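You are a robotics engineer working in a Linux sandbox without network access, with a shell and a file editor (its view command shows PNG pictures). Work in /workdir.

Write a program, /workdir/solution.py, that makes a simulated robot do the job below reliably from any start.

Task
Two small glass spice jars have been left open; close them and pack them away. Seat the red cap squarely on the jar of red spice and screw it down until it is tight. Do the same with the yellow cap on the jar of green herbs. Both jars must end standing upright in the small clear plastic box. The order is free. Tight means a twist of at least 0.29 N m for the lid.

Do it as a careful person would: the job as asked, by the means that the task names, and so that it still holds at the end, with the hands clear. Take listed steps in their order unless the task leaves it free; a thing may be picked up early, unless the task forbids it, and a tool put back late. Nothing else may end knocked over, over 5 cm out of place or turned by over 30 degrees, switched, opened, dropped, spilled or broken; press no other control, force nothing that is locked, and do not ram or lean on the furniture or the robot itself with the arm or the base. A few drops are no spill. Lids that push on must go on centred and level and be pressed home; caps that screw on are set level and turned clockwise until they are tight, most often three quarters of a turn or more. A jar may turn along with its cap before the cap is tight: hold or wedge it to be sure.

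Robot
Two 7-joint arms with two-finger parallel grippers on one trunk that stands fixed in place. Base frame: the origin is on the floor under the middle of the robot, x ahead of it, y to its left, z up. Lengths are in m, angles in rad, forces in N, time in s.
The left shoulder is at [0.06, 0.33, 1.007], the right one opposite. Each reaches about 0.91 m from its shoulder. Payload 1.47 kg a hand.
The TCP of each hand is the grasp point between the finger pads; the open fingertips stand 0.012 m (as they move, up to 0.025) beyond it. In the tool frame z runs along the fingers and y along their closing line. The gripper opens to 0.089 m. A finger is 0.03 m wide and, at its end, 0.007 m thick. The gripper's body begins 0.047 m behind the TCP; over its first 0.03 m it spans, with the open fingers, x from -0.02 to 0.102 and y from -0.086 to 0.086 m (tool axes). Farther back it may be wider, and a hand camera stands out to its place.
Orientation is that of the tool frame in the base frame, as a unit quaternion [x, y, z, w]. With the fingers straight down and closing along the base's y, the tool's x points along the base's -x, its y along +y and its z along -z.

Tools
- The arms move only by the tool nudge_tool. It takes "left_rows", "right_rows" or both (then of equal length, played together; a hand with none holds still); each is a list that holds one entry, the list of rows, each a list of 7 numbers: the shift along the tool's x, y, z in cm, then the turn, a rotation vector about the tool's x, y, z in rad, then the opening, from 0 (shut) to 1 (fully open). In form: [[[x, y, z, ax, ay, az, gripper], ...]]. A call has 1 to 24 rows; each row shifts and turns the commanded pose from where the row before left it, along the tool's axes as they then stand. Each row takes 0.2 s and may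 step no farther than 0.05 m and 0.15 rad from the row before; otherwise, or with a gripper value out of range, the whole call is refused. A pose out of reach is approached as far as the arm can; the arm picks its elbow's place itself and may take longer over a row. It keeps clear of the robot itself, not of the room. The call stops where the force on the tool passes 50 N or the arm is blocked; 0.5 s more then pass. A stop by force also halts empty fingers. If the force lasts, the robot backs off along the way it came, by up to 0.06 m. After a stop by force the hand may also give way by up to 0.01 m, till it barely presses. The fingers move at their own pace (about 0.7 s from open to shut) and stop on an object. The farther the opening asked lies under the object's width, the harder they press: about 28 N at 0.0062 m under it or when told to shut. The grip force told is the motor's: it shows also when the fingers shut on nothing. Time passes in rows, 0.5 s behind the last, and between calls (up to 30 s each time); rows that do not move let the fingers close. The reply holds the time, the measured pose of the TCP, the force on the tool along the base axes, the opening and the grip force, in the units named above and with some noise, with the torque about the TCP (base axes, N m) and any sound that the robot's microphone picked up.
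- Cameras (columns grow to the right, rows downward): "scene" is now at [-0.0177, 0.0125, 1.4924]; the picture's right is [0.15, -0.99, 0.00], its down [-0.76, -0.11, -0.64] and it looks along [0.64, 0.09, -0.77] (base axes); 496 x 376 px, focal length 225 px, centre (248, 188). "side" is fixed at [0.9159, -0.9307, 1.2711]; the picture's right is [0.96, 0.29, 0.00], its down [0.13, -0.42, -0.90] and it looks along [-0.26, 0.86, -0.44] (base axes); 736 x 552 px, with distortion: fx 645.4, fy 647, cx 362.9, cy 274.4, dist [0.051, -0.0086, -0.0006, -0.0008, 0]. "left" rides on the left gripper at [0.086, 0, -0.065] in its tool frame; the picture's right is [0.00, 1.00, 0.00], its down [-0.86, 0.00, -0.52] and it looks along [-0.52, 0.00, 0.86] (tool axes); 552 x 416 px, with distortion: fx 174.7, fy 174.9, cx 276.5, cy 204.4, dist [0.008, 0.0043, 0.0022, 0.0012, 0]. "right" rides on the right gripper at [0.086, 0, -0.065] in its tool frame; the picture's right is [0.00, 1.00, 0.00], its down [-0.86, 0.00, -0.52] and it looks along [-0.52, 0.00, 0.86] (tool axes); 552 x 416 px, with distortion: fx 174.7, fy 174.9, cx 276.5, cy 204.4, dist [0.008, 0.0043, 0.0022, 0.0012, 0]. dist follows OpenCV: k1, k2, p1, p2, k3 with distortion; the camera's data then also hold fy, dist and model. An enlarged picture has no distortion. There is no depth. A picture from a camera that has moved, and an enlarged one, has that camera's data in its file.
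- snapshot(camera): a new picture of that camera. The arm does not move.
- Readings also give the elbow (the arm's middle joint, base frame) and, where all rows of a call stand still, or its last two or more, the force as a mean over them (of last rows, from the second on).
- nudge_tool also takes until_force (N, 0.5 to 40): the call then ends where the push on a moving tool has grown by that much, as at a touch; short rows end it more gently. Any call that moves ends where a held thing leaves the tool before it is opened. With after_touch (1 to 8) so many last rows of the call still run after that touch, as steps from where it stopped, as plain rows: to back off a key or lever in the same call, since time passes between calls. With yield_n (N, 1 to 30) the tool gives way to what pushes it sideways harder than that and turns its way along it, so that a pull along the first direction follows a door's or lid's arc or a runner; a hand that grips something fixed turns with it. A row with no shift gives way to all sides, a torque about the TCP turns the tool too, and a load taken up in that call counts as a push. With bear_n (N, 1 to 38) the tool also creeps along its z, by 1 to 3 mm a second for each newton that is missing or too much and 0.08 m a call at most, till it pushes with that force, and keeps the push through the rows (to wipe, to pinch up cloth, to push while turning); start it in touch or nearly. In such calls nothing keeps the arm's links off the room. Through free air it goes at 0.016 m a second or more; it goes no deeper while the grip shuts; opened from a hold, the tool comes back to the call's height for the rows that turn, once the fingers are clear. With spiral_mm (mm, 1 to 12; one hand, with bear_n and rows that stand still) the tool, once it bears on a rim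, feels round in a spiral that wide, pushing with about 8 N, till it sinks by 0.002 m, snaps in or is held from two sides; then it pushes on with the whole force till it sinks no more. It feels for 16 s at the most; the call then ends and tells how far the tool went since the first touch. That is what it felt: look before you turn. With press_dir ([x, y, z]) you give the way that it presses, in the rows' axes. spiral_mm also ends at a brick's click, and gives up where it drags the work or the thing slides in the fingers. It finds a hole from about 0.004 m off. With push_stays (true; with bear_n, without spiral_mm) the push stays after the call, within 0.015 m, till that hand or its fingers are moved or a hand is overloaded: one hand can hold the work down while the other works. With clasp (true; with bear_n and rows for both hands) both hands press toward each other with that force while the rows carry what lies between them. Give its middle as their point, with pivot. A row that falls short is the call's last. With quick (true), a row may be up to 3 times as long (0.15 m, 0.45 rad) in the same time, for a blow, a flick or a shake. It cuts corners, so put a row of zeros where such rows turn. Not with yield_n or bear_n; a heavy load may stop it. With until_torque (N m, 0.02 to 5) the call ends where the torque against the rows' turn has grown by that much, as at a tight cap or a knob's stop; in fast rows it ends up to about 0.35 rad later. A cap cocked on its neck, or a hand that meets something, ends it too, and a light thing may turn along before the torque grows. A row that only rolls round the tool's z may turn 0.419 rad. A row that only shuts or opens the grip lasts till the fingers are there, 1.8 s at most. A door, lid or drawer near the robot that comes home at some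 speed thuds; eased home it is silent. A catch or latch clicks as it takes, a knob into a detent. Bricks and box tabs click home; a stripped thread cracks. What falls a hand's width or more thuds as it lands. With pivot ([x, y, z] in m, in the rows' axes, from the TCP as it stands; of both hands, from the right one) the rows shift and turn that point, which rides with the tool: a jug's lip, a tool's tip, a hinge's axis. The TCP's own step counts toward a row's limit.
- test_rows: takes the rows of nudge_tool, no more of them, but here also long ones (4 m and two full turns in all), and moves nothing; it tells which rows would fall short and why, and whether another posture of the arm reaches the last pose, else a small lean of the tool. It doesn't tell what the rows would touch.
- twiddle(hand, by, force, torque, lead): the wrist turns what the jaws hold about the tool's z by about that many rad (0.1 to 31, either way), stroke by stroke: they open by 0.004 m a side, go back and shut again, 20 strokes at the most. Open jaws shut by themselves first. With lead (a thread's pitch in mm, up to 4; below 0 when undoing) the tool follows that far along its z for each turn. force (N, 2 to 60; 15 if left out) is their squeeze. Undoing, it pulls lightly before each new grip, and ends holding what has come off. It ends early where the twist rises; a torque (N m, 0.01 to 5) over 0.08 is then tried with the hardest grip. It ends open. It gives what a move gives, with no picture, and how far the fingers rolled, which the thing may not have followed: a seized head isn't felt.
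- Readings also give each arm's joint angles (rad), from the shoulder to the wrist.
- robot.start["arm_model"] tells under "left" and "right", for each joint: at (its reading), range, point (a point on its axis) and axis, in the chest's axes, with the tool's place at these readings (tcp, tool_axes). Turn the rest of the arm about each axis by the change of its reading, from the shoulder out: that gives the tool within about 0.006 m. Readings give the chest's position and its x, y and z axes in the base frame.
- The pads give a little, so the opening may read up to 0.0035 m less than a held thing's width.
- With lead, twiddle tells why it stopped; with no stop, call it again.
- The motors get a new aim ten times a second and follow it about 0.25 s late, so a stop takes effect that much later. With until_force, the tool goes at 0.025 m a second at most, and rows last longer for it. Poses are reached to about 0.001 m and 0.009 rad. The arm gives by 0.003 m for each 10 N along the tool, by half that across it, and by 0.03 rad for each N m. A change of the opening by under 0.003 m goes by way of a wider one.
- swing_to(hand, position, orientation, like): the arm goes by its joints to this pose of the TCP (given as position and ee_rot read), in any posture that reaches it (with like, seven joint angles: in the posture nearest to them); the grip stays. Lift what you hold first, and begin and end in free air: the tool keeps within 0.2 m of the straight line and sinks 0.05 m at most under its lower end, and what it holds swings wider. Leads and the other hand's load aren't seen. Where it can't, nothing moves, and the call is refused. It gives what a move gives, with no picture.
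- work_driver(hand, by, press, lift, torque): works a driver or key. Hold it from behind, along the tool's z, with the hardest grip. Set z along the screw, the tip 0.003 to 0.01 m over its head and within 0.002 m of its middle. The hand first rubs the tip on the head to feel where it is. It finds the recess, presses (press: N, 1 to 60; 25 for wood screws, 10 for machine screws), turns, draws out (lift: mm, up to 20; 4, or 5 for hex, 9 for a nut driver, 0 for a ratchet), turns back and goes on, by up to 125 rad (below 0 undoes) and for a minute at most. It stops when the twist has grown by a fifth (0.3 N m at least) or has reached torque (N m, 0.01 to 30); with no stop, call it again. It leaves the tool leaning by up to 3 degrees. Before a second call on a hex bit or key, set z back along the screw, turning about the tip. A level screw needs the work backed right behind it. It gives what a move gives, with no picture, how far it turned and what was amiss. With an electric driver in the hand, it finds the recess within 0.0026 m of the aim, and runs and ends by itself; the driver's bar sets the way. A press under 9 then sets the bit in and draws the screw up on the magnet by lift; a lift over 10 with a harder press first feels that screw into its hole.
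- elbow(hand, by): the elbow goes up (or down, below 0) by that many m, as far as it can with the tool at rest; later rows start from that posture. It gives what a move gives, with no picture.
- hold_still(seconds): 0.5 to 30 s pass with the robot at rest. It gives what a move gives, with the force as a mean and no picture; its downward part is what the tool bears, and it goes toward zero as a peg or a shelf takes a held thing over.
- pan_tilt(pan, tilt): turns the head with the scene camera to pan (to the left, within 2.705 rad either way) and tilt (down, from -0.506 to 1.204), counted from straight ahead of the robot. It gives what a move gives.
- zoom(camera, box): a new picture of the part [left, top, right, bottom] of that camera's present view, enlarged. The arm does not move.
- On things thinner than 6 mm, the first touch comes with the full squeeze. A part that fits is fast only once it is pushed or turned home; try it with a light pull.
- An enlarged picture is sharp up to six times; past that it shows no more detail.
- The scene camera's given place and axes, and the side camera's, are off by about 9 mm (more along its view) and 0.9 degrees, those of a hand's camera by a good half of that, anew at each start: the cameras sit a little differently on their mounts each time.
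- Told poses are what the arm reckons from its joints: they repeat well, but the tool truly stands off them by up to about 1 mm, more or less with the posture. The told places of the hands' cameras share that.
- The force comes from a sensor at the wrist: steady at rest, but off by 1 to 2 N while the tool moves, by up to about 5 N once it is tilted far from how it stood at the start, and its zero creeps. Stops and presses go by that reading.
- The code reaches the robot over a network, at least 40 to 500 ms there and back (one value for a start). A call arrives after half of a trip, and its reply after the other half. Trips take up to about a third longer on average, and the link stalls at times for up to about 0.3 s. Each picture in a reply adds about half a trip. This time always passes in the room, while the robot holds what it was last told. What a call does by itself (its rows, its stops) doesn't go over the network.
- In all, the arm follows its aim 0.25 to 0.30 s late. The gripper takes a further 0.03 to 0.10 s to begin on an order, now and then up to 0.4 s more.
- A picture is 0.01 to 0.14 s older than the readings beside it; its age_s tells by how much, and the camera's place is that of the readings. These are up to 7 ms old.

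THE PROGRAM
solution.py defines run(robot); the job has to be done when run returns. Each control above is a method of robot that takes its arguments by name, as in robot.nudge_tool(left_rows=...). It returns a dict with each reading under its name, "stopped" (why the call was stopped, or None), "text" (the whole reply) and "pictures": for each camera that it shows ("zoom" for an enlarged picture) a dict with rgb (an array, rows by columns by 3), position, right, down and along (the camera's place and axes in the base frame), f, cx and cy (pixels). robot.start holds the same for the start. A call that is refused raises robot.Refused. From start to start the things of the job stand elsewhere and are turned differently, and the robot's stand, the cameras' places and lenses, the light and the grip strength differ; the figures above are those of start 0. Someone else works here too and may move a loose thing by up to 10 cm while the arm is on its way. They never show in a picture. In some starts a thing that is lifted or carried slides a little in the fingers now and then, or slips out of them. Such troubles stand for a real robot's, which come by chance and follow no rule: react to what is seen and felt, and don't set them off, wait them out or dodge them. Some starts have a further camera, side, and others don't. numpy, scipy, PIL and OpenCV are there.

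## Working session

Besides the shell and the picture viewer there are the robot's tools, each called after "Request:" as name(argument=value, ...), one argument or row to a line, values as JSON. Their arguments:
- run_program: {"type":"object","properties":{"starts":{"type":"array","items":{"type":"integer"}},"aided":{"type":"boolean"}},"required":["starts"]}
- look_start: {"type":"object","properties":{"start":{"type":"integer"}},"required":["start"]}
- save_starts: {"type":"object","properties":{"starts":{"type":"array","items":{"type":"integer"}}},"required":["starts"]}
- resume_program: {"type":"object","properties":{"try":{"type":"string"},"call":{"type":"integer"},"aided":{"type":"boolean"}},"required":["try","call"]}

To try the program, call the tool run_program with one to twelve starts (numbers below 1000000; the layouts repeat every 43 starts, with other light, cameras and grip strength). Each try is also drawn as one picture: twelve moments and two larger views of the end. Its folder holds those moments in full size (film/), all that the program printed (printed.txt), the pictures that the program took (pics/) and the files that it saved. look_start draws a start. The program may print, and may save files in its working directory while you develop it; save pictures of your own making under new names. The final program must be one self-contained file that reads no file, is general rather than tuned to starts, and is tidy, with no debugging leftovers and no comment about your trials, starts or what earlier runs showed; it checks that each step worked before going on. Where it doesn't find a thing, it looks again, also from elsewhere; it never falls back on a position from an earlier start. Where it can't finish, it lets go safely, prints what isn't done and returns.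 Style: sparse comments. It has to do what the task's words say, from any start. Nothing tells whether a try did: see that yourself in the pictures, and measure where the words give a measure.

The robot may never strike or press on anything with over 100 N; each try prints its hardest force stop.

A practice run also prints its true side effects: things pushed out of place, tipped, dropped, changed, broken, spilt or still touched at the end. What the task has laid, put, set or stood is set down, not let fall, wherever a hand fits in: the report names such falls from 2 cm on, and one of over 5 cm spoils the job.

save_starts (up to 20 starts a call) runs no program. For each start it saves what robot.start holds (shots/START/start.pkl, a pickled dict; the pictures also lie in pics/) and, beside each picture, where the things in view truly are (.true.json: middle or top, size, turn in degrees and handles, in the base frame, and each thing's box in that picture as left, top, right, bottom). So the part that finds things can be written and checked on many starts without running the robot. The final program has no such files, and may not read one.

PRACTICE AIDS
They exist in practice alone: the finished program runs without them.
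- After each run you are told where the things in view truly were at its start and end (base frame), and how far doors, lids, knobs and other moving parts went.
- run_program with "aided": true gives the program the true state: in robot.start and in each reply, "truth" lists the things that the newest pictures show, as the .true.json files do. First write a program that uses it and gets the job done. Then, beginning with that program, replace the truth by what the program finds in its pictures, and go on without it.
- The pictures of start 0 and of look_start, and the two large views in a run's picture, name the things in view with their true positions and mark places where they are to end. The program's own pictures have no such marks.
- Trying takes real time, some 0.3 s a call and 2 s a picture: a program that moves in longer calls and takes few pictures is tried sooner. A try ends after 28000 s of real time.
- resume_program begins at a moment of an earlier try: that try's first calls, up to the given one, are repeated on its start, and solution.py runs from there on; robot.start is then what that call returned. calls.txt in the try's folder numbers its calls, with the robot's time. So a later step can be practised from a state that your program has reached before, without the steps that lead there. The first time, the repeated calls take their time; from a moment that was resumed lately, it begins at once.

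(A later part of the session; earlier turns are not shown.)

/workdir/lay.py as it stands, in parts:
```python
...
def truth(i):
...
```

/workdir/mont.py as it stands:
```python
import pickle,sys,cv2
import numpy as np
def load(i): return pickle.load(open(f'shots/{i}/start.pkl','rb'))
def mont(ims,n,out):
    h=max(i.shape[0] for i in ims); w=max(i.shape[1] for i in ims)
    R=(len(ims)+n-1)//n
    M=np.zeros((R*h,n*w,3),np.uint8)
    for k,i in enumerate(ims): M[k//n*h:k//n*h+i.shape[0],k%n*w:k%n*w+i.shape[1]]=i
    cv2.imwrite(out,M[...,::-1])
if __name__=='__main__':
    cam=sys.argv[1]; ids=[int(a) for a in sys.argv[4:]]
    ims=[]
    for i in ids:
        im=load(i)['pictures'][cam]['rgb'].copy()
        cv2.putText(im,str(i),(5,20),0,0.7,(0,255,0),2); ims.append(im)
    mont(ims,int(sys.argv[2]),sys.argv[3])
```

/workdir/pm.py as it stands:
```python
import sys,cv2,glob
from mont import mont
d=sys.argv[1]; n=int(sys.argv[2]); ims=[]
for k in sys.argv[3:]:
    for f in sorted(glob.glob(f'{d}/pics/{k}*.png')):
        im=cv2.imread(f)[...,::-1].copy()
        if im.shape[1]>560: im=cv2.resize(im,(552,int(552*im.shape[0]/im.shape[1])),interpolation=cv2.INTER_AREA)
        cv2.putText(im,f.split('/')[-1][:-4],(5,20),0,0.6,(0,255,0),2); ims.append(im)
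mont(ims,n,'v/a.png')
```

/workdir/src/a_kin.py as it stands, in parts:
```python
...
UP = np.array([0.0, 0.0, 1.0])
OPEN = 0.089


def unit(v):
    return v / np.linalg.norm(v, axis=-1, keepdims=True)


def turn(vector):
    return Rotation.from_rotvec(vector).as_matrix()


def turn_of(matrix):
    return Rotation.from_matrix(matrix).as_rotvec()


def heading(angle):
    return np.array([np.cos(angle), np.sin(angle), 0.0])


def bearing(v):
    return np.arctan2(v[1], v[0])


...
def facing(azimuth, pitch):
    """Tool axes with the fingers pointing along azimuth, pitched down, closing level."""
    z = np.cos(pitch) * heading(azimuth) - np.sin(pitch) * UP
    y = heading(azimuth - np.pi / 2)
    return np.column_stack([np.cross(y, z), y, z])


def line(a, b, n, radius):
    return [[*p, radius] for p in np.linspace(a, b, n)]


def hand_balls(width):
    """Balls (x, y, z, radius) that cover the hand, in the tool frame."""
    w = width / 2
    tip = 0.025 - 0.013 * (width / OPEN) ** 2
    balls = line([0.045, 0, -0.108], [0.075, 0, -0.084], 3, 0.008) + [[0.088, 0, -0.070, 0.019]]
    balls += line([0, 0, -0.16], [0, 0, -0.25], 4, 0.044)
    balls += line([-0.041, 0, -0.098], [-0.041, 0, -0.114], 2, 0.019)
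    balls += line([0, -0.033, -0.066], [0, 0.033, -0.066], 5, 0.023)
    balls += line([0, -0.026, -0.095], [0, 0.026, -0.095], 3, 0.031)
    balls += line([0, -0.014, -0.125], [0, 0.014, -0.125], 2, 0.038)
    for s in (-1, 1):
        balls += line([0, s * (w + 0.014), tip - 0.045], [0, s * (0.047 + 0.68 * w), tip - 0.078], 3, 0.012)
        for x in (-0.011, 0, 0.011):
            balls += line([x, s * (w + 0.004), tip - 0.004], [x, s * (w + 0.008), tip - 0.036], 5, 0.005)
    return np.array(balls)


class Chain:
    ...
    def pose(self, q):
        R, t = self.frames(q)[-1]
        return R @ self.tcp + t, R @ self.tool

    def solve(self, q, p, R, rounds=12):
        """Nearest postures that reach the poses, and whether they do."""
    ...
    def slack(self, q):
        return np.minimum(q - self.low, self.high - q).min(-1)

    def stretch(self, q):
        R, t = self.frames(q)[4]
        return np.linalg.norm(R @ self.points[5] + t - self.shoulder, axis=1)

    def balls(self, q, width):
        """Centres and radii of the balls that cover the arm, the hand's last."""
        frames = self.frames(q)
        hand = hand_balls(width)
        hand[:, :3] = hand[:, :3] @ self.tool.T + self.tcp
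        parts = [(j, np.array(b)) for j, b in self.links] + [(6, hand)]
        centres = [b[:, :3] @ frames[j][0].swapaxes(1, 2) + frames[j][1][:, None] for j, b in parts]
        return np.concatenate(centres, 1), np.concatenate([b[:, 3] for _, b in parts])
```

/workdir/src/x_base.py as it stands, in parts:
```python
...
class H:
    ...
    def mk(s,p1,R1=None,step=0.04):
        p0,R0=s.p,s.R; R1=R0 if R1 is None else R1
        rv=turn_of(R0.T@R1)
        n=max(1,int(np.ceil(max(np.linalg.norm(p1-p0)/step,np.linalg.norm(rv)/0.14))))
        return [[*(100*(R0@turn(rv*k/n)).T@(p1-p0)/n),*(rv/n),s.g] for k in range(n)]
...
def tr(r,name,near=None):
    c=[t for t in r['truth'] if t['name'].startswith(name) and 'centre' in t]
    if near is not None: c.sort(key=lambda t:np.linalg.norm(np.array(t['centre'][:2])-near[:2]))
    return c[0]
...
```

```bash
cd /workdir; head -24 runs/007_start6/printed.txt | cut -c1-200
```

```text
   z 0.8726 yaw -1.317 F [2.0, -0.6, 0.1] T -0.01 LT 0.08 w 0.0383 18.7 [0.459, 0.119, 0.858] -49.0 0 jar [0.459, 0.119, 0.81] -150.0 0
   z 0.8726 yaw -1.315 F [-0.9, -2.4, 6.8] T -0.02 LT 0.11 w 0.0383 19.8 [0.46, 0.12, 0.858] -49.0 0 jar [0.46, 0.12, 0.81] -150.0 0
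   z 0.8723 yaw -0.722 F [0.4, 2.3, 5.5] T -0.37 LT 0.47 w 0.0389 19.9 [0.458, 0.123, 0.858] -21.0 0 jar [0.458, 0.123, 0.81] -125.0 0
   z 0.872 yaw -1.11 F [0.5, 2.2, 5.6] T 0.03 LT 0.04 w 0.0389 19.3 [0.459, 0.123, 0.857] -43.0 0 jar [0.458, 0.123, 0.81] -125.0 0
   z 0.8718 yaw -1.507 F [0.6, 3.0, 4.1] T 0.04 LT 0.08 w 0.0389 19.9 [0.458, 0.123, 0.857] -65.0 0 jar [0.458, 0.123, 0.81] -125.0 0
   z 0.8717 yaw -1.906 F [-0.5, 2.2, 5.6] T 0.03 LT 0.09 w 0.0389 20.1 [0.459, 0.123, 0.857] -88.0 0 jar [0.458, 0.123, 0.81] -125.0 0
regrip
   z 0.8689 yaw -0.718 F [2.6, 1.4, 0.4] T -0.01 LT 0.08 w 0.0383 20.0 [0.457, 0.123, 0.857] -88.0 0 jar [0.457, 0.123, 0.81] -125.0 0
   z 0.8686 yaw -1.117 F [-0.3, -0.1, 4.9] T 0.01 LT 0.07 w 0.0383 19.6 [0.458, 0.123, 0.857] -111.0 0 jar [0.458, 0.123, 0.81] -125.0 0
   z 0.8684 yaw -1.517 F [-0.3, 1.2, 5.1] T 0.04 LT 0.06 w 0.0383 20.1 [0.459, 0.123, 0.856] -134.0 0 jar [0.458, 0.124, 0.81] -125.0 0
   z 0.8683 yaw -1.916 F [-1.1, 2.1, 3.3] T 0.04 LT 0.08 w 0.0383 20.1 [0.459, 0.124, 0.856] -157.0 1 jar [0.459, 0.124, 0.81] -125.0 0
regrip
   z 0.8666 yaw -0.707 F [2.3, 2.2, -0.3] T -0.01 LT 0.12 w 0.0389 19.7 [0.457, 0.122, 0.856] -157.0 0 jar [0.457, 0.123, 0.81] -125.0 0
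   z 0.8663 yaw -1.108 F [1.1, 0.7, 4.9] T 0.0 LT 0.08 w 0.0389 19.5 [0.458, 0.124, 0.856] 180.0 0 jar [0.458, 0.124, 0.81] -125.0 0
   z 0.8661 yaw -1.509 F [-1.6, -1.3, 5.4] T 0.0 LT 0.1 w 0.0389 20.1 [0.459, 0.124, 0.856] 157.0 0 jar [0.459, 0.124, 0.81] -125.0 0
   z 0.866 yaw -1.909 F [-2.8, -0.5, 5.5] T 0.02 LT 0.1 w 0.0389 19.7 [0.459, 0.124, 0.855] 134.0 1 jar [0.459, 0.124, 0.81] -125.0 0
regrip
   z 0.8638 yaw -0.713 F [2.3, 1.6, 0.2] T -0.02 LT 0.11 w 0.0389 20.0 [0.457, 0.123, 0.855] 134.0 0 jar [0.457, 0.123, 0.81] -125.0 0
   z 0.8635 yaw -1.108 F [1.3, 1.3, 3.8] T 0.03 LT 0.07 w 0.0389 20.0 [0.458, 0.123, 0.855] 111.0 0 jar [0.458, 0.123, 0.81] -125.0 0
   z 0.8634 yaw -1.504 F [-1.5, -0.8, 5.5] T 0.16 LT -0.1 w 0.0389 20.0 [0.459, 0.124, 0.855] 88.0 0 jar [0.459, 0.124, 0.81] -125.0 0
92.9 ['stopped in row 4 (right hand): the torque grew by the amount asked; the commanded pose is now the measured one']
   z 0.863 yaw -1.822 F [0.5, 0.9, -0.3] T -0.35 LT 0.44 w 0.0383 19.5 [0.459, 0.124, 0.855] 70.0 0 jar [0.459, 0.124, 0.81] -125.0 0
   z 0.863 yaw -1.845 F [-0.1, 0.1, -0.3] T 0.24 LT -0.09 w 0.0383 19.3 [0.459, 0.124, 0.855] 69.0 0 jar [0.459, 0.124, 0.81] -126.0 0
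   z 0.863 yaw -1.877 F [-1.2, -0.4, -0.4] T 0.54 LT -0.38 w 0.0383 19.9 [0.459, 0.124, 0.855] 67.0 0 jar [0.459, 0.124, 0.81] -126.0 0
```

```bash
cd /workdir; sed -n 20,26p runs/006_start6/calls.txt; cat > src/x_exp.py <<'E'
def run(robot):
    st={'r':robot.start}; L,Rr=H(robot,'left',st),H(robot,'right',st)
    jar=np.array([0.46,0.12,0.76]); Rr.g=0.0; L.g=0
    def info(tag):
        r=robot.hold_still(seconds=0.5); st['r']=r
        l=tr(r,'lid',jar); j=tr(r,'oreg')
        print(tag,Rr.p,'F',r['right_force'],'T',r['right_ft_torque'],'w',Rr.w,l['centre'],l['tilt'],'jar',j['centre'],j['tilt'])
    def rows(rr,**k):
        r=robot.nudge_tool(right_rows=[[[float(x) for x in a] for a in rr]],**k); st['r']=r
        extra=[l for l in r['text'].split('\n') if not any(l.startswith(k) for k in ('t:','left_','right_','chest','head','truth','stopped in')) and 'allow a turn' not in l]
        if extra: print(r['t'],extra)
        return r
    az=np.radians(-75); D=facing(az+0.5,np.pi/2)
    for off,tilt in [(0.005,0),(0.0035,0),(0.0025,0),(-0.0025,0),(0.0015,0),(0,0.15)]:
        p=jar+off*heading(az); D2=D@turn([0,tilt,0]); c=0.015*(D[:,2]-D2[:,2])
        rows(Rr.mk(Rr.p+0.02*UP)); rows(Rr.mk(p+c+0.132*UP,D2)); rows(Rr.mk(p+c+0.132*UP,D2)); info(f'hover {off} {tilt}')
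        rows(Rr.mk(p+c+0.105*UP,D2,step=0.002),until_force=2.5); info('  touch')
        rows([[0,0,0,0,0,0,0]]*6,bear_n=5); info('  bear')
        if off==0.005:
            rows([[0,0,0,0,0,0,0]]*6,bear_n=6,spiral_mm=6); info('  spiral')
    robot.zoom(camera='left',box=[180,100,370,290])
E
cat src/a_kin.py src/x_base.py src/x_exp.py > solution.py
```

```text
20 31.3 s nudge_tool
21 31.4 s snapshot
22 32.5 s nudge_tool
23 32.7 s snapshot
24 32.9 s snapshot
25 33.2 s zoom
26 33.4 s test_rows
```

Request:
resume_program(
  try="runs/006_start6",
  call=22,
  aided=true,
)

```text
start 6: the program ran to its end; ended at 108 s after 51 calls; force stops 0; side effects: spice jar is still touched; spice jar/cap is still touched; picture: runs/008_start6/film.png
truly, at the start (base frame, m): paprika jar middle [0.533, -0.003, 0.81], turned -151.0 degrees; oregano jar middle [0.46, 0.12, 0.81], turned -150.0 degrees; food box top [0.728, -0.149, 0.764], turned 143.0 degrees; lid middle [0.396, 0.156, 0.769], turned -45.0 degrees; serving plate middle [0.583, 0.407, 0.772], turned -45.0 degrees; lid middle [0.608, -0.07, 0.769], turned -45.0 degrees; left table drawer middle [0.6, 0.106, 0.661], slid to 0.0 (shut 0.0, open 0.32); food box middle [0.728, -0.149, 0.79], turned 143.0 degrees; glass pan lid middle [0.802, 0.181, 0.796], turned -15.0 degrees
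truly, at the end (base frame, m): paprika jar middle [0.533, -0.003, 0.81], turned -151.0 degrees; oregano jar middle [0.46, 0.119, 0.81], turned -150.0 degrees; food box top [0.728, -0.149, 0.764], turned 143.0 degrees; lid middle [0.46, 0.12, 0.859], turned -20.0 degrees; lid middle [0.608, -0.07, 0.769], turned -45.0 degrees; serving plate middle [0.583, 0.407, 0.772], turned -45.0 degrees; glass pan lid middle [0.802, 0.181, 0.796], turned -15.0 degrees; food box middle [0.728, -0.149, 0.79], turned 143.0 degrees
truly, parts that move: left table drawer slides from 0 (shut) to 320 (open) mm: 0 at the start, 0 to 0 on the way, 0 at the end; dial turns from 0 (shut) to 355 (open) degrees: 0 at the start, 0 to 0 on the way, 0 at the end
.0383 [0.462, 0.115, 0.877] 0 jar [0.46, 0.12, 0.81] 0
  touch [0.4616 0.1147 0.884 ] F [0.1, -0.1, 0.6] T [-0.01, 0.02, -0.01] w 0.0383 [0.462, 0.115, 0.869] 0 jar [0.46, 0.12, 0.81] 0
  bear [0.4622 0.1152 0.8839] F [-1.0, -1.1, 5.0] T [0.02, 0.08, 0.0] w 0.0383 [0.462, 0.115, 0.869] 1 jar [0.46, 0.12, 0.81] 0
50.6 ['the right tool went since the first touch: [-0.0022, 0.004, -0.0113]']
  spiral [0.4601 0.1192 0.8723] F [-0.2, -0.5, 0.4] T [0.04, 0.02, 0.01] w 0.0383 [0.46, 0.119, 0.858] 0 jar [0.46, 0.119, 0.81] 0
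hover 0.0035 0 [0.4618 0.1159 0.8925] F [-0.1, -0.3, 0.0] T [0.03, -0.01, -0.01] w 0.0383 [0.462, 0.116, 0.877] 1 jar [0.46, 0.119, 0.81] 0
  touch [0.4618 0.1162 0.8841] F [0.2, 0.2, 0.1] T [-0.02, 0.01, 0.0] w 0.0383 [0.462, 0.116, 0.869] 1 jar [0.46, 0.119, 0.81] 0
  bear [0.4617 0.1167 0.8839] F [0.1, -0.7, 4.5] T [-0.01, 0.07, 0.0] w 0.0383 [0.462, 0.117, 0.869] 1 jar [0.46, 0.119, 0.81] 0
hover 0.0025 0 [0.4604 0.1177 0.8915] F [0.0, -0.2, -0.4] T [0.01, -0.01, 0.0] w 0.0383 [0.46, 0.118, 0.876] 0 jar [0.46, 0.119, 0.81] 0
  touch [0.4604 0.1182 0.8839] F [0.0, 0.1, 0.2] T [-0.04, 0.0, -0.01] w 0.0383 [0.461, 0.118, 0.869] 0 jar [0.46, 0.119, 0.81] 0
  bear [0.4608 0.1183 0.8837] F [-0.3, 0.4, 5.4] T [0.0, 0.12, 0.01] w 0.0383 [0.461, 0.118, 0.869] 1 jar [0.46, 0.119, 0.81] 0
hover -0.0025 0 [0.459  0.123  0.8922] F [0.2, -0.3, -0.4] T [0.04, 0.02, -0.01] w 0.0383 [0.459, 0.123, 0.877] 0 jar [0.46, 0.119, 0.81] 0
  touch [0.4595 0.1233 0.8842] F [0.4, 0.0, 0.1] T [-0.01, 0.05, 0.0] w 0.0383 [0.46, 0.123, 0.869] 0 jar [0.46, 0.119, 0.81] 0
  bear [0.4596 0.1237 0.8841] F [0.0, -0.9, 4.3] T [-0.09, 0.07, -0.01] w 0.0383 [0.46, 0.123, 0.869] 0 jar [0.46, 0.119, 0.81] 0
hover 0.0015 0 [0.4599 0.1187 0.8924] F [0.4, 0.0, -0.5] T [0.01, 0.04, -0.01] w 0.0383 [0.46, 0.118, 0.877] 0 jar [0.46, 0.119, 0.81] 0
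  touch [0.4602 0.1193 0.8726] F [-0.4, 0.1, 0.2] T [-0.01, 0.0, 0.0] w 0.0383 [0.46, 0.119, 0.858] 0 jar [0.46, 0.119, 0.81] 0
  bear [0.4603 0.1196 0.8725] F [-2.0, -1.4, 5.1] T [-0.07, 0.06, 0.0] w 0.0383 [0.46, 0.119, 0.857] 0 jar [0.46, 0.119, 0.81] 0
hover 0 0.15 [0.4581 0.1217 0.8924] F [0.6, 0.4, -0.2] T [-0.08, 0.08, -0.03] w 0.0383 [0.46, 0.12, 0.878] 9 jar [0.46, 0.119, 0.81] 0
  touch [0.4585 0.1217 0.8742] F [0.4, 0.3, 0.2] T [-0.09, 0.06, -0.03] w 0.0383 [0.46, 0.12, 0.86] 9 jar [0.46, 0.119, 0.81] 0
  bear [0.4586 0.1217 0.8742] F [-0.5, 0.4, 4.1] T [-0.04, 0.09, -0.03] w 0.0383 [0.46, 0.12, 0.859] 8 jar [0.46, 0.119, 0.81] 0
```

```bash
cd /workdir; cat > t3.py <<'E'
import numpy as np, cv2
from mont import load
from lay import truth
np.set_printoptions(precision=2,suppress=True,linewidth=200)
def proj(c,P):
    d=P-c['position']; z=d@c['along']; x=d@c['right']/z; y=d@c['down']/z
    return c['cx']+c['f']*x, c['cy']+c['f']*y
for i in range(0,53,3):
    s=load(i); o=truth(i)
    if len(o['lids'])<2: continue
    r,y=o['lids']; out=f'{i:2d} '
    for cam in ('left','right','scene'):
        c=s['pictures'][cam]; im=c['rgb'].astype(np.float32)+4
        L=np.log(cv2.blur(im,(3,3))); a=L[...,0]-L[...,1]; b=L[...,1]-L[...,2]
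        m=(a>0.4)&(a<1.2)&(b>0)&(b<0.7)&(im[...,0]>40)
        out+=f"| {cam[0]} {np.median(a[m]):.2f}±{a[m].std():.2f} {np.median(b[m]):.2f}±{b[m].std():.2f} R{np.median(im[...,0][m]):3.0f}"
        if cam=='left':
            w=im[385:410,220:330].reshape(-1,3).mean(0); out+=f" white {w.round().astype(int)}"
    print(out)
E
python3 t3.py; python3 mont.py right 3 v/a.png 1 3 13 22 25 33
```

```text
 0 | l 0.59±0.08 0.26±0.07 R140 white [248 247 250]| r 0.61±0.07 0.31±0.06 R118| s 0.65±0.09 0.32±0.07 R 88
 3 | l 0.54±0.08 0.23±0.07 R118 white [161 156 152]| r 0.60±0.07 0.29±0.05 R104| s 0.59±0.09 0.27±0.07 R 76
 6 | l 0.59±0.08 0.23±0.07 R138 white [218 213 220]| r 0.65±0.09 0.32±0.07 R114| s 0.63±0.09 0.30±0.07 R 93
12 | l 0.73±0.10 0.35±0.08 R115 white [211 179 165]| r 0.68±0.07 0.42±0.06 R 77| s 0.72±0.10 0.38±0.08 R 88
15 | l 0.57±0.07 0.28±0.07 R111 white [207 214 223]| r 0.59±0.08 0.26±0.06 R110| s 0.66±0.09 0.35±0.07 R108
18 | l 0.60±0.10 0.25±0.11 R108 white [157 149 142]| r 0.61±0.09 0.30±0.09 R108| s 0.66±0.10 0.33±0.10 R 76
21 | l 0.62±0.08 0.28±0.07 R110 white [230 221 223]| r 0.61±0.08 0.27±0.06 R109| s 0.65±0.09 0.31±0.07 R 87
24 | l 0.57±0.10 0.25±0.09 R125 white [156 145 131]| r 0.62±0.07 0.30±0.06 R115| s 0.63±0.09 0.32±0.07 R106
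27 | l 0.70±0.10 0.38±0.07 R127 white [144 122 105]| r 0.64±0.08 0.33±0.06 R103| s 0.68±0.10 0.35±0.06 R105
30 | l 0.61±0.09 0.28±0.08 R125 white [213 203 197]| r 0.63±0.07 0.29±0.06 R111| s 0.65±0.09 0.34±0.08 R 92
33 | l 0.61±0.09 0.30±0.08 R127 white [142 132 125]| r 0.59±0.07 0.29±0.06 R126| s 0.64±0.09 0.33±0.07 R 97
36 | l 0.65±0.10 0.35±0.11 R126 white [189 173 155]| r 0.64±0.08 0.38±0.07 R115| s 0.68±0.11 0.41±0.09 R112
39 | l 0.61±0.09 0.33±0.08 R115 white [180 175 166]| r 0.69±0.10 0.37±0.07 R109| s 0.68±0.09 0.36±0.07 R118
42 | l 0.56±0.08 0.27±0.07 R130 white [149 139 132]| r 0.61±0.07 0.29±0.06 R125| s 0.65±0.09 0.32±0.07 R 94
45 | l 0.64±0.09 0.28±0.07 R108 white [165 160 163]| r 0.58±0.08 0.24±0.07 R111| s 0.62±0.08 0.19±0.08 R 83
48 | l 0.63±0.10 0.29±0.09 R130 white [161 149 140]| r 0.65±0.09 0.35±0.08 R137| s 0.65±0.09 0.37±0.07 R 94
51 | l 0.65±0.09 0.34±0.08 R137 white [160 143 128]| r 0.61±0.08 0.31±0.06 R137| s 0.69±0.09 0.35±0.07 R 77
```

View /workdir/v/a.png

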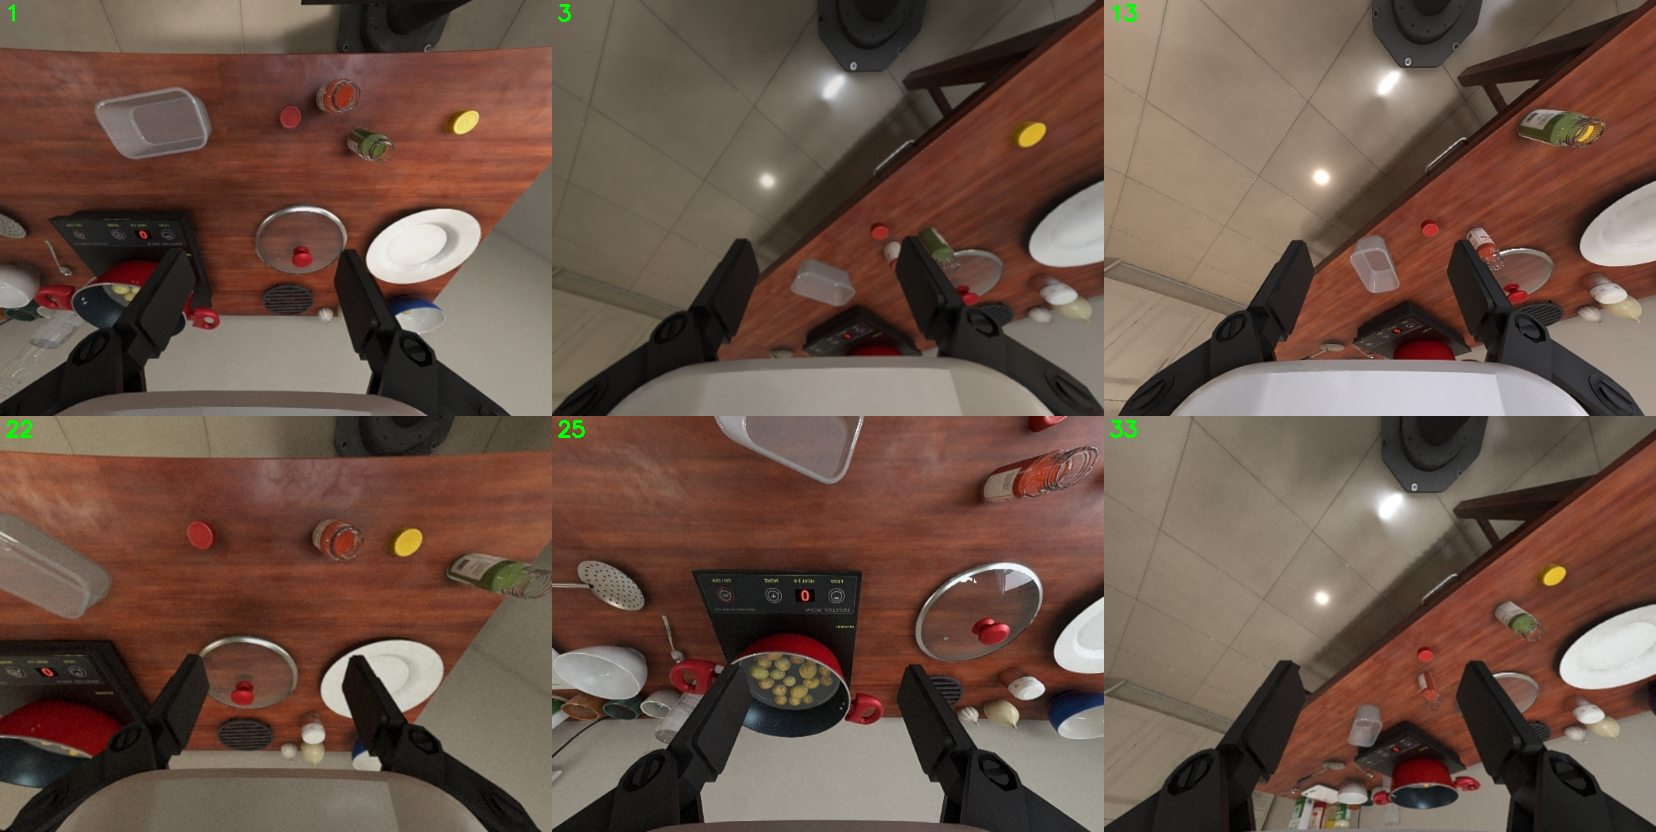

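```bash
cd /workdir; cat > t4.py <<'E'
import numpy as np
from mont import load
from scipy.spatial.transform import Rotation as Rot
np.set_printoptions(precision=3,suppress=True,linewidth=200)
rows=[];models=set()
for i in range(53):
    s=load(i)
    for h in ('left','right'):
        c=s['pictures'][h]; R=Rot.from_quat(s[h+'_ee_rot']).as_matrix()
        m=R.T@(c['position']-s[h+'_position']); al=R.T@c['along']; ri=R.T@c['right']
        d=c.get('dist',np.zeros(5)); models.add((c.get('model'),c['rgb'].shape,len(d)))
        rows.append([*m,np.degrees(np.arctan2(-al[0],al[2])),al[1],ri[0],c['f'],c.get('fy',0),c['cx'],c['cy'],*np.resize(d,5)])
        if i in(1,22,25,12): print(i,h,np.array(rows[-1]),c.get('model'))
    c=s['pictures']['scene']; models.add(('scene',c.get('model'),c['rgb'].shape))
rows=np.array(rows); print(rows.min(0)); print(rows.max(0)); print(models)
print(np.array([[*load(i)['pictures']['scene']['position'],load(i)['pictures']['scene']['f']] for i in range(0,53,9)]))
E
python3 t4.py
```

```text
1 left [  0.086   0.     -0.065  31.128   0.001   0.    174.7   174.9   276.5   204.4     0.008   0.004   0.002   0.001   0.   ] radial
1 right [  0.086   0.     -0.064  31.151   0.002   0.    174.7   174.9   276.5   204.4     0.008   0.004   0.002   0.001   0.   ] radial
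12 left [  0.086  -0.     -0.064  31.257  -0.001   0.001 174.7   174.9   276.5   204.4     0.008   0.004   0.002   0.001   0.   ] radial
12 right [  0.085  -0.001  -0.06   31.226  -0.002  -0.001 174.7   174.9   276.5   204.4     0.008   0.004   0.002   0.001   0.   ] radial
22 left [  0.086  -0.     -0.065  31.118   0.      0.001 174.7   174.9   276.5   204.4     0.008   0.004   0.002   0.001   0.   ] radial
22 right [  0.086  -0.001  -0.063  31.172  -0.001  -0.001 174.7   174.9   276.5   204.4     0.008   0.004   0.002   0.001   0.   ] radial
25 left [  0.087   0.     -0.065  31.051   0.      0.002 174.7   174.9   276.5   204.4     0.008   0.004   0.002   0.001   0.   ] radial
25 right [  0.087   0.001  -0.063  31.043   0.      0.002 174.7   174.9   276.5   204.4     0.008   0.004   0.002   0.001   0.   ] radial
[  0.085  -0.001  -0.065  31.01   -0.003  -0.003 174.7   174.9   276.5   204.4     0.008   0.004   0.002   0.001   0.   ]
[  0.09    0.001  -0.06   31.302   0.003   0.002 174.7   174.9   276.5   204.4     0.008   0.004   0.002   0.001   0.   ]
{('radial', (416, 552, 3), 5), ('scene', None, (376, 496, 3))}
[[ -0.018   0.013   1.492 224.8  ]
 [ -0.016  -0.019   1.496 250.9  ]
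 [ -0.041  -0.042   1.48  247.2  ]
 [ -0.009  -0.015   1.507 197.5  ]
 [ -0.029  -0.029   1.484 219.8  ]
 [ -0.051  -0.066   1.49  251.5  ]]
```

```bash
cd /workdir; cat > src/b_arm.py <<'E'


class Failed(Exception):
    """A step did not work out."""


class Link:
    """Calls the robot and keeps its newest readings."""

    def __init__(self, robot):
        self.robot, self.last = robot, dict(robot.start)

    def call(self, name, **arguments):
        try:
            reply = getattr(self.robot, name)(**arguments)
        except self.robot.Refused as why:
            raise Failed(f"{name} was refused: {why}")
        self.last.update(reply)
        return reply


class Arm(Chain):
    def __init__(self, link, side):
        super().__init__(link.robot.start, side)
        self.link, self.side = link, side
        self.opening = self.width
        self.mount = np.zeros(6)
        self.load = np.zeros((0, 4))
        self.other = None

    def reading(self, name):
        return np.array(self.link.last[f"{self.side}_{name}"], float)

    p = property(lambda self: self.reading("position"))
    R = property(lambda self: Rotation.from_quat(self.reading("ee_rot")).as_matrix())
    q = property(lambda self: self.reading("joint angles"))
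    width = property(lambda self: float(self.reading("gripper_width")))

    def shape(self, q=None):
        centres, radii = self.balls(self.q if q is None else q, hand_balls(self.width))
        return centres[0], radii

    def play(self, steps, **options):
        """Run steps (shift in m, turn in rad, tool axes); tell why they were stopped, if so."""
        rows = [[*map(float, 100 * np.array(s[:3])), *map(float, s[3:]), min(self.opening / OPEN, 1.0)] for s in steps]
        size = int(np.ceil(len(rows) / np.ceil(len(rows) / 24)))
        for k in range(0, len(rows), size):
            stopped = self.link.call("nudge_tool", **{f"{self.side}_rows": [rows[k:k + size]]}, **options)["stopped"]
            if stopped:
                return stopped
        return None

    def towards(self, p, R=None, step=0.025, **options):
        here, axes = self.p, self.R
        angle = np.zeros(3) if R is None else turn_of(axes.T @ R)
        n = int(max(np.linalg.norm(p - here) / step, np.linalg.norm(angle) / 0.12)) + 1
        return self.play([[*(p - here) @ (axes @ turn(angle * k / n)) / n, *angle / n] for k in range(n)], **options)

    def move(self, p, R=None, step=0.025, **options):
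        stopped = self.towards(p, R, step, **options)
        if stopped or np.linalg.norm(self.p - p) > 0.006:
            raise Failed(f"the {self.side} hand did not get there: {stopped or 'out of reach'}")

    def grip(self, opening):
        self.opening = opening
        self.play([np.zeros(6)])

    def swing(self, q):
        p, R = self.pose(q)
        reply = self.link.call("swing_to", hand=self.side, position=p[0].tolist(),
                               orientation=Rotation.from_matrix(R[0]).as_quat().tolist(), like=q.tolist())
        if reply["stopped"] or np.abs(self.q - q).max() > 0.3:
            raise Failed(f"the {self.side} arm did not get there: {reply['stopped'] or 'other posture'}")

    def feel(self):
        """Mean force and torque on the tool at rest."""
        self.link.call("hold_still", seconds=0.5)
        return self.reading("force"), self.reading("ft_torque")
E
python3 - <<'E'
s=open('/workdir/src/a_kin.py').read()
s=s.replace('''    def balls(self, q, width):
        """Centres and radii of the balls that cover the arm, the hand's last."""
        frames = self.frames(q)
        hand = hand_balls(width)
        hand[:, :3] = hand[:, :3] @ self.tool.T + self.tcp
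''','''    def balls(self, q, hand):
        """Centres and radii of the balls that cover the arm, followed by those of the hand."""
        frames = self.frames(q)
        hand = np.column_stack([hand[:, :3] @ self.tool.T + self.tcp, hand[:, 3]])
''')
s=s.replace('''OPEN = 0.089
''','''OPEN = 0.089
CAMERA = np.array([0.086, 0.0, -0.065])
GAZE = np.array([-0.24, 0.0, 0.97])

USUAL_TABLE = 0.76
JAR_R, JAR_H, CLOSED_H = 0.0215, 0.100, 0.104
CAP_R, CAP_H = 0.0195, 0.018
BOX_RIM, BOX_FLOOR, BOX_H = np.array([0.081, 0.045]), np.array([0.065, 0.029]), 0.061
''')
s=s.replace('''def hand_balls(width):
    """Balls (x, y, z, radius) that cover the hand, in the tool frame."""
    w = width / 2
    tip = 0.025 - 0.013 * (width / OPEN) ** 2
''','''def fingertip(width):
    """How far the fingertips stand beyond the TCP."""
    return 0.025 - 0.013 * (width / OPEN) ** 3


def hand_balls(width):
    """Balls (x, y, z, radius) that cover the hand, in the tool frame."""
    w, tip = width / 2, fingertip(width)
''')
open('/workdir/src/a_kin.py','w').write(s)
E
cat > src/d_plan.py <<'E'


def apart(centres, radii, others, sizes):
    """Smallest gap between each stack of balls and the other balls."""
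    others = np.broadcast_to(others, (1, *others.shape[-2:])) if others.ndim == 2 else others
    square = (centres ** 2).sum(2)[:, :, None] + (others ** 2).sum(2)[:, None] - 2 * centres @ others.swapaxes(1, 2)
    return (np.sqrt(np.maximum(square, 0)) - radii[:, None] - sizes).min((1, 2))


def between(p0, R0, p1, R1):
    """Poses along straight moves, for stacks of poses."""
    angle = turn_of(R0.swapaxes(1, 2) @ R1)
    n = int(max(np.linalg.norm(p1 - p0, axis=1).max() / 0.025, np.linalg.norm(angle, axis=1).max() / 0.2)) + 1
    return [(p0 + t * (p1 - p0), R0 @ turn(t * angle)) for t in np.arange(1, n + 1) / n]


class Plan:
    def __init__(self, index, poses, postures, score):
        self.index, self.poses, self.postures, self.score = index, poses, postures, score


class Planner:
    """Finds postures and ways that keep an arm clear of the room, of itself and of the other arm."""

    LINKS, TRUNK = 25, 11
    MAST = np.array(line([-0.06, 0, 0.8], [-0.04, 0, 1.5], 12, 0.07))

    def __init__(self, room):
        self.room, self.random = room, np.random.default_rng(0)

    def clearance(self, arm, q, hand, skip=(), other=None):
        centres, radii = arm.balls(q, hand)
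        links, trunk = self.LINKS, self.TRUNK
        gap = self.room.gap(centres[:, links:], radii[links:], skip, known_level=True)
        gap = np.minimum(gap, self.room.gap(centres[:, 7:links], radii[7:links]) - 0.01)
        gap = np.minimum(gap, apart(centres[:, 7:], radii[7:], self.MAST[:, :3], self.MAST[:, 3]))
        gap = np.minimum(gap, apart(centres[:, 19:], radii[19:], centres[:, :trunk - 3], radii[:trunk - 3]))
        gap = np.minimum(gap, 0.8 - (np.abs(centres[..., 1]) + radii)[:, :links - 6].max(1))
        if other is not None:
            gap = np.minimum(gap, apart(centres[:, 7:links], radii[7:links], *other) - 0.01)
            gap = np.minimum(gap, apart(centres[:, links:], radii[links:], *other) + 0.012)
        return gap

    def ease(self, arm, q, hand, skip, other):
        """From 0 (just possible) to 1 (ample room all round)."""
        return np.minimum.reduce([self.clearance(arm, q, hand, skip, other) / 0.03, (arm.slack(q) - 0.06) / 0.4,
                                  (0.6485 - arm.stretch(q)) / 0.012, np.ones(len(q))])

    def plans(self, arm, paths, hand, liking=None, skip=(), other=None, from_here=False, tried=40):
        """Ways along the paths (lists of poses joined by straight moves), the best first."""
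        P = np.array([[p for p, _ in path] for path in paths])
        A = np.array([[R for _, R in path] for path in paths])
        liking = np.zeros(len(paths)) if liking is None else np.array(liking, float)
        legs = [[(P[:, 0], A[:, 0])]] + [between(P[:, k - 1], A[:, k - 1], P[:, k], A[:, k]) for k in range(1, P.shape[1])]
        room = np.ones(len(paths))
        for p, R in sum(legs, []):
            gap = self.room.gap(hand[:, :3] @ R.swapaxes(1, 2) + p[:, None], hand[:, 3], skip, known_level=True)
            wrist = np.linalg.norm(p - 0.247 * R[:, :, 2] - arm.shoulder, axis=1)
            room = np.minimum.reduce([room, gap / 0.03, (0.725 - wrist) / 0.012])
        index = np.argsort(-(room + liking))
        index = index[room[index] > 0][:None if from_here else tried]
        if not len(index):
            return []
        if from_here:
            q = np.tile(arm.q, (len(index), 1))
        else:
            seeds = max(16, 500 // len(index))
            q = self.random.uniform(0.8 * arm.low, 0.8 * arm.high, (len(index), seeds, 7))
            q[:, 0], q[:, 1:4] = arm.q, arm.q + self.random.normal(0, 0.5, (len(index), 3, 7))
            q, index = q.reshape(-1, 7), np.repeat(index, seeds)
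        q, fine = arm.solve(q, P[index, 0], A[index, 0], 40)
        effort = 0.04 * np.linalg.norm((q - arm.q) * [1.5, 1.5, 1, 1, 0.7, 0.7, 0.4], axis=1)
        ease, postures = np.where(fine, 1.0, -1.0), np.zeros((len(q), 0, 7))
        for k, leg in enumerate(legs):
            for p, R in leg:
                keep = np.argsort(-(np.minimum(ease, room[index]) + liking[index] - effort))
                keep = keep[ease[keep] > 0][:200 if k else None]
                if not len(keep):
                    return []
                q, index, effort, ease, postures = q[keep], index[keep], effort[keep], ease[keep], postures[keep]
                after, fine = arm.solve(q, p[index], R[index], 6)
                fine &= np.abs(after - q).max(1) < 0.45
                q = after
                ease = np.where(fine, np.minimum(ease, self.ease(arm, q, hand, skip, other)), -1)
            postures = np.concatenate([postures, q[:, None]], 1)
        score = ease + liking[index] - effort
        return [Plan(index[i], paths[index[i]], postures[i], score[i]) for i in np.argsort(-score) if ease[i] > 0]

    def route(self, arm, goal):
        """Postures that lead from the present one to the goal."""
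        hand, other = np.vstack([hand_balls(arm.width), arm.load]), arm.other.shape()
        start = arm.q
        ends = self.clearance(arm, np.array([start, goal]), hand, other=other)

        def free(a, b):
            q = np.linspace(a, b, int(np.abs(b - a).max() / 0.04) + 2)
            near = np.array([np.abs(q - start).max(1), np.abs(q - goal).max(1)])
            needed = np.minimum((ends[:, None] - 0.004 + 0.05 * near).min(0), 0.04)
            return all((self.clearance(arm, q[k::4], hand, other=other) > needed[k::4]).all() for k in range(min(4, len(q))))

        if free(start, goal):
            return [goal]
        vias = (start + goal) / 2 + self.random.normal(0, 1, (600, 7)) * np.linspace(0.15, 1.0, 600)[:, None]
        vias = vias[(arm.slack(vias) > 0.1) & (self.clearance(arm, vias, hand, other=other) > 0.05)]
        vias = vias[np.argsort(np.linalg.norm(vias - start, axis=1) + np.linalg.norm(vias - goal, axis=1))]
        outward, inward = [], []
        for via in vias[:200]:
            first, last = free(start, via), free(via, goal)
            if first and last:
                return [via, goal]
            outward += [via] * first
            inward += [via] * last
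        for a in outward[:12]:
            for b in inward[:12]:
                if free(a, b):
                    return [a, b, goal]
        return None

    def travel(self, arm, plans):
        """Bring the arm to the beginning of the best plan that it can get to."""
        for plan in plans[:6]:
            route = self.route(arm, plan.postures[0])
            if route:
                for a, b in zip([arm.q] + route, route):
                    for q in np.linspace(a, b, int(np.abs(b - a).max() / 1.3) + 2)[1:]:
                        arm.swing(q)
                return plan
        raise Failed(f"no clear way for the {arm.side} arm")
E
cat > src/x_sv.py <<'E'

import pickle
class Room0:
    level=0.76
    def gap(self,c,r,skip=(),known_level=False):
        return (c[...,2]-r).min(1)-0.76-0.15
def proj(c,P):
    d=P-c['position']; z=d@c['along']
    return c['cx']+c['f']*(d@c['right'])/z, c['cy']+c['f']*(d@c['down'])/z, z
def run(robot):
    import time
    link=Link(robot); L,R=Arm(link,'left'),Arm(link,'right'); L.other,R.other=R,L
    pl=Planner(Room0()); log=[]
    G=np.stack(np.meshgrid(np.arange(0,1.2,0.01),np.arange(-1.2,1.0,0.01),[0.76],indexing='ij'),-1)[:,:,0]
    wood=np.zeros(G.shape[:2],bool)
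    for cam in ('left','right','scene'):
        c=robot.start['pictures'][cam]; l=np.log(cv2.blur(c['rgb'].astype(np.float32)+4,(3,3))); a=l[...,0]-l[...,1]; b=l[...,1]-l[...,2]
        m=(a>0.45)&(a<0.95)&(b>0.1)&(b<0.55)&(l[...,0]>4)
        u,v,z=proj(c,G); wood|=(cv2.remap(m.astype(np.uint8),u.astype(np.float32),v.astype(np.float32),0)>0)&(z>0)
    wood=ndimage.binary_opening(wood,iterations=3)
    def park(arm):
        s=np.sign(arm.shoulder[1])
        paths=[[(arm.shoulder+[x,s*y,z],facing(a,np.pi/2))] for x,y,z in((0.26,0.08,0.10),(0.3,0.12,0.12)) for a in np.arange(0,6.2,0.8)]
        pl.travel(arm,pl.plans(arm,paths,hand_balls(arm.width),other=arm.other.shape()))
    def shot(arm):
        r=link.call('snapshot',camera=arm.side)
        log.append(dict(side=arm.side,pic=r['pictures'][arm.side],shapes=[arm.shape(),arm.other.shape()],truth=r.get('truth'),p=arm.p,R=arm.R))
    for arm in (L,R):
        log.append(dict(side=arm.side,pic=robot.start['pictures'][arm.side],shapes=[arm.shape(),arm.other.shape()],truth=robot.start.get('truth'),p=arm.p,R=arm.R))
    for arm in (R,L):
        park(arm.other)
        d=np.linalg.norm((G-arm.shoulder)[...,:2],axis=2)
        c=G[wood&(d<0.82)].mean(0); rad=bearing(c-arm.shoulder); print(arm.side,c)
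        for az,pitch,dist in ((1.3,55,.40),(0,58,.42),(-1.3,55,.40),(np.pi,90,.38)):
            t=time.time(); paths=[];like=[]
            for da in (0,-.3,.3,-.6,.6):
                for dp in (0,-10,10):
                    for back in (0,0.06,0.12,0.2):
                        Rt=facing(rad+az+da,np.radians(pitch+dp))
                        paths.append([(c-back*heading(rad)-dist*Rt@GAZE-Rt@CAMERA,Rt)]); like.append(-abs(da)-abs(dp)/40-3*back)
            try: p=pl.travel(arm,pl.plans(arm,paths,hand_balls(arm.width),like,other=arm.other.shape()))
            except Failed as e: print(e); continue
            print(round(like[p.index],2),round(p.score,2),np.round(arm.q,2),np.round(arm.q-p.postures[0],2),link.last['t'],round(time.time()-t,1))
            shot(arm)
    pickle.dump(log,open('sv.pkl','wb'))
E
cat src/a_kin.py src/b_arm.py src/d_plan.py src/x_sv.py > solution.py
```

```text
(no output)
```

Request:
run_program(
  starts=[0,1],
  aided=true,
)

```text
start 0: the program ran to its end; ended at 46 s after 26 calls; force stops 0; side effects: none; picture: runs/009_start0/film.png
truly, at the start (base frame, m): paprika jar middle [0.527, 0.078, 0.81], turned -32.0 degrees; oregano jar middle [0.521, 0.211, 0.81], turned -173.0 degrees; food box top [0.917, -0.346, 0.764], turned -30.0 degrees; lid middle [0.431, 0.12, 0.769], turned -45.0 degrees; serving plate middle [0.619, 0.371, 0.772], turned -45.0 degrees; lid middle [0.643, -0.106, 0.769], turned -45.0 degrees
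truly, at the end (base frame, m): paprika jar middle [0.527, 0.078, 0.81], turned -32.0 degrees; oregano jar middle [0.521, 0.211, 0.81], turned -173.0 degrees; food box top [0.917, -0.346, 0.764], turned -30.0 degrees; lid middle [0.431, 0.12, 0.769], turned -45.0 degrees; serving plate middle [0.619, 0.371, 0.772], turned -45.0 degrees; glass pan lid middle [0.838, 0.145, 0.796], turned -15.0 degrees; dial middle [0.839, 0.394, 0.808], turned to 0.0 degrees (shut 0.0, open 355.0); left table drawer middle [0.636, 0.07, 0.661], slid to 0.0 (shut 0.0, open 0.32); lid middle [0.643, -0.106, 0.769], turned -45.0 degrees; kitchen timer middle [0.839, 0.394, 0.777], turned -33.0 degrees
truly, parts that move: less heat key slides from 0 (shut) to 2 (open) mm: -0 at the start, -0 to -0 on the way, -0 at the end; left table drawer slides from 0 (shut) to 320 (open) mm: 0 at the start, 0 to 0 on the way, 0 at the end; dial turns from 0 (shut) to 355 (open) degrees: 0 at the start, 0 to 0 on the way, 0 at the end
right [0.57730816 0.02697929 0.76      ]
0.0 0.91 [ 0.42  0.61 -0.53  1.17  0.85  1.69 -1.98] [-0.04 -0.01  0.07 -0.   -0.04 -0.02  0.02] 5.1 4.6
0.0 0.9 [ 0.61 -0.45 -0.01  2.44 -0.01  0.6   0.01] [ 0. -0. -0.  0. -0. -0.  0.] 10.1 7.0
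0.0 0.9 [ 1.19  0.56 -0.12  1.19 -0.53  1.55  1.84] [ 0.01  0.01 -0.01 -0.01  0.01  0.   -0.  ] 15.1 7.0
-0.3 0.61 [ 1.14  1.07 -1.7   0.86  1.25  1.97  2.42] [ 0.01 -0.04  0.09  0.01 -0.09 -0.04  0.01] 19.8 6.9
left [0.57981541 0.19981896 0.76      ]
0.0 0.83 [ 0.68  0.25  0.18  1.63 -0.61  1.52  2.03] [ 0.01 -0.   -0.02  0.    0.   -0.   -0.  ] 32.8 15.4
0.0 0.91 [ 0.55 -0.85 -0.25  2.66 -0.33  0.77  0.25] [-0.02  0.    0.02  0.    0.02 -0.01 -0.02] 37.6 7.5
0.0 0.9 [ 1.74 -1.02 -1.47  1.64 -0.43  1.44 -1.29] [-0.    0.01 -0.01 -0.    0.01 -0.   -0.  ] 42.1 6.8
0.0 0.95 [ 2.36 -0.92 -1.38  1.47 -0.92  1.78 -2.56] [-0.01  0.02 -0.02  0.    0.03 -0.02 -0.01] 45.4 4.5

start 1: the program ran to its end; ended at 58 s after 33 calls; force stops 0; side effects: none; picture: runs/009_start1/film.png
truly, at the start (base frame, m): paprika jar middle [0.299, -0.413, 0.81], turned -68.0 degrees; oregano jar middle [0.369, -0.345, 0.81], turned 123.0 degrees; food box top [0.34, -0.702, 0.764], turned 99.0 degrees; lid middle [0.34, -0.17, 0.769], turned -90.0 degrees; lid middle [0.33, -0.48, 0.769], turned -90.0 degrees; serving plate middle [0.65, -0.125, 0.772], turned -90.0 degrees; food box middle [0.34, -0.702, 0.79], turned 99.0 degrees; less heat key middle [0.565, -0.75, 0.822], slid to -0.0 (shut 0.0, open 0.002); glass pan lid middle [0.645, -0.44, 0.796], turned -60.0 degrees; left table drawer middle [0.449, -0.35, 0.661], slid to 0.0 (shut 0.0, open 0.32)
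truly, at the end (base frame, m): paprika jar middle [0.299, -0.413, 0.81], turned -68.0 degrees; oregano jar middle [0.369, -0.345, 0.81], turned 123.0 degrees; food box top [0.34, -0.702, 0.764], turned 99.0 degrees; lid middle [0.34, -0.17, 0.769], turned -90.0 degrees; lid middle [0.33, -0.48, 0.769], turned -90.0 degrees; serving plate middle [0.65, -0.125, 0.772], turned -90.0 degrees; food box middle [0.34, -0.702, 0.79], turned 99.0 degrees; glass pan lid middle [0.645, -0.44, 0.796], turned -60.0 degrees; left table drawer middle [0.449, -0.35, 0.661], slid to 0.0 (shut 0.0, open 0.32)
truly, parts that move: less heat key slides from 0 (shut) to 2 (open) mm: -0 at the start, -0 to -0 on the way, -0 at the end; left table drawer slides from 0 (shut) to 320 (open) mm: 0 at the start, 0 to 0 on the way, 0 at the end; more heat key slides from 0 (shut) to 2 (open) mm: -0 at the start, -0 to -0 on the way, -0 at the end; hob power key slides from 0 (shut) to 2 (open) mm: -0 at the start, -0 to -0 on the way, -0 at the end; dial turns from 0 (shut) to 355 (open) degrees: 0 at the start, 0 to 0 on the way, 0 at the end
right [ 0.49632458 -0.43843359  0.76      ]
0.0 0.86 [ 0.36  0.03 -1.32  1.91  0.58  1.52 -2.13] [-0.06 -0.03  0.07  0.01 -0.02 -0.02  0.01] 11.4 14.4
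0.0 0.78 [ 0.63 -1.43 -0.44  2.74 -0.81  1.35  0.71] [-0.06  0.03  0.01  0.01  0.04 -0.05 -0.04] 17.9 10.4
0.0 0.9 [ 0.55  0.01 -0.1   1.91 -0.55  1.52  2.11] [ 0.03  0.   -0.03 -0.    0.    0.    0.  ] 22.9 8.2
0.0 0.89 [ 1.45 -0.78 -1.18  1.84 -0.71  1.64 -2.56] [ 0.01 -0.   -0.   -0.   -0.    0.01  0.  ] 33.2 15.5
left [ 0.41088986 -0.15904169  0.76      ]
0.0 0.88 [ 0.96  0.56  0.78  1.31 -0.92  1.71  2.07] [ 0.03 -0.02 -0.06  0.01  0.03 -0.02 -0.01] 44.2 13.9
0.0 0.9 [ 0.92 -0.55  0.02  2.51  0.03  0.62 -0.02] [-0.01 -0.    0.01  0.    0.01 -0.   -0.01] 49.0 7.6
0.0 0.9 [ 0.14  0.47  0.37  1.36  0.44  1.47 -1.83] [-0.01 -0.    0.01  0.01  0.   -0.   -0.  ] 53.3 6.7
0.0 0.89 [ 0.3   1.21  1.98  1.07 -1.42  2.09 -2.6 ] [-0.03 -0.06 -0.1   0.    0.11 -0.07 -0.  ] 57.8 6.6
```

```bash
cd /workdir; python3 pm.py runs/009_start0 3 00[1-9] 0[1-9]
```

```text
(no output)
```

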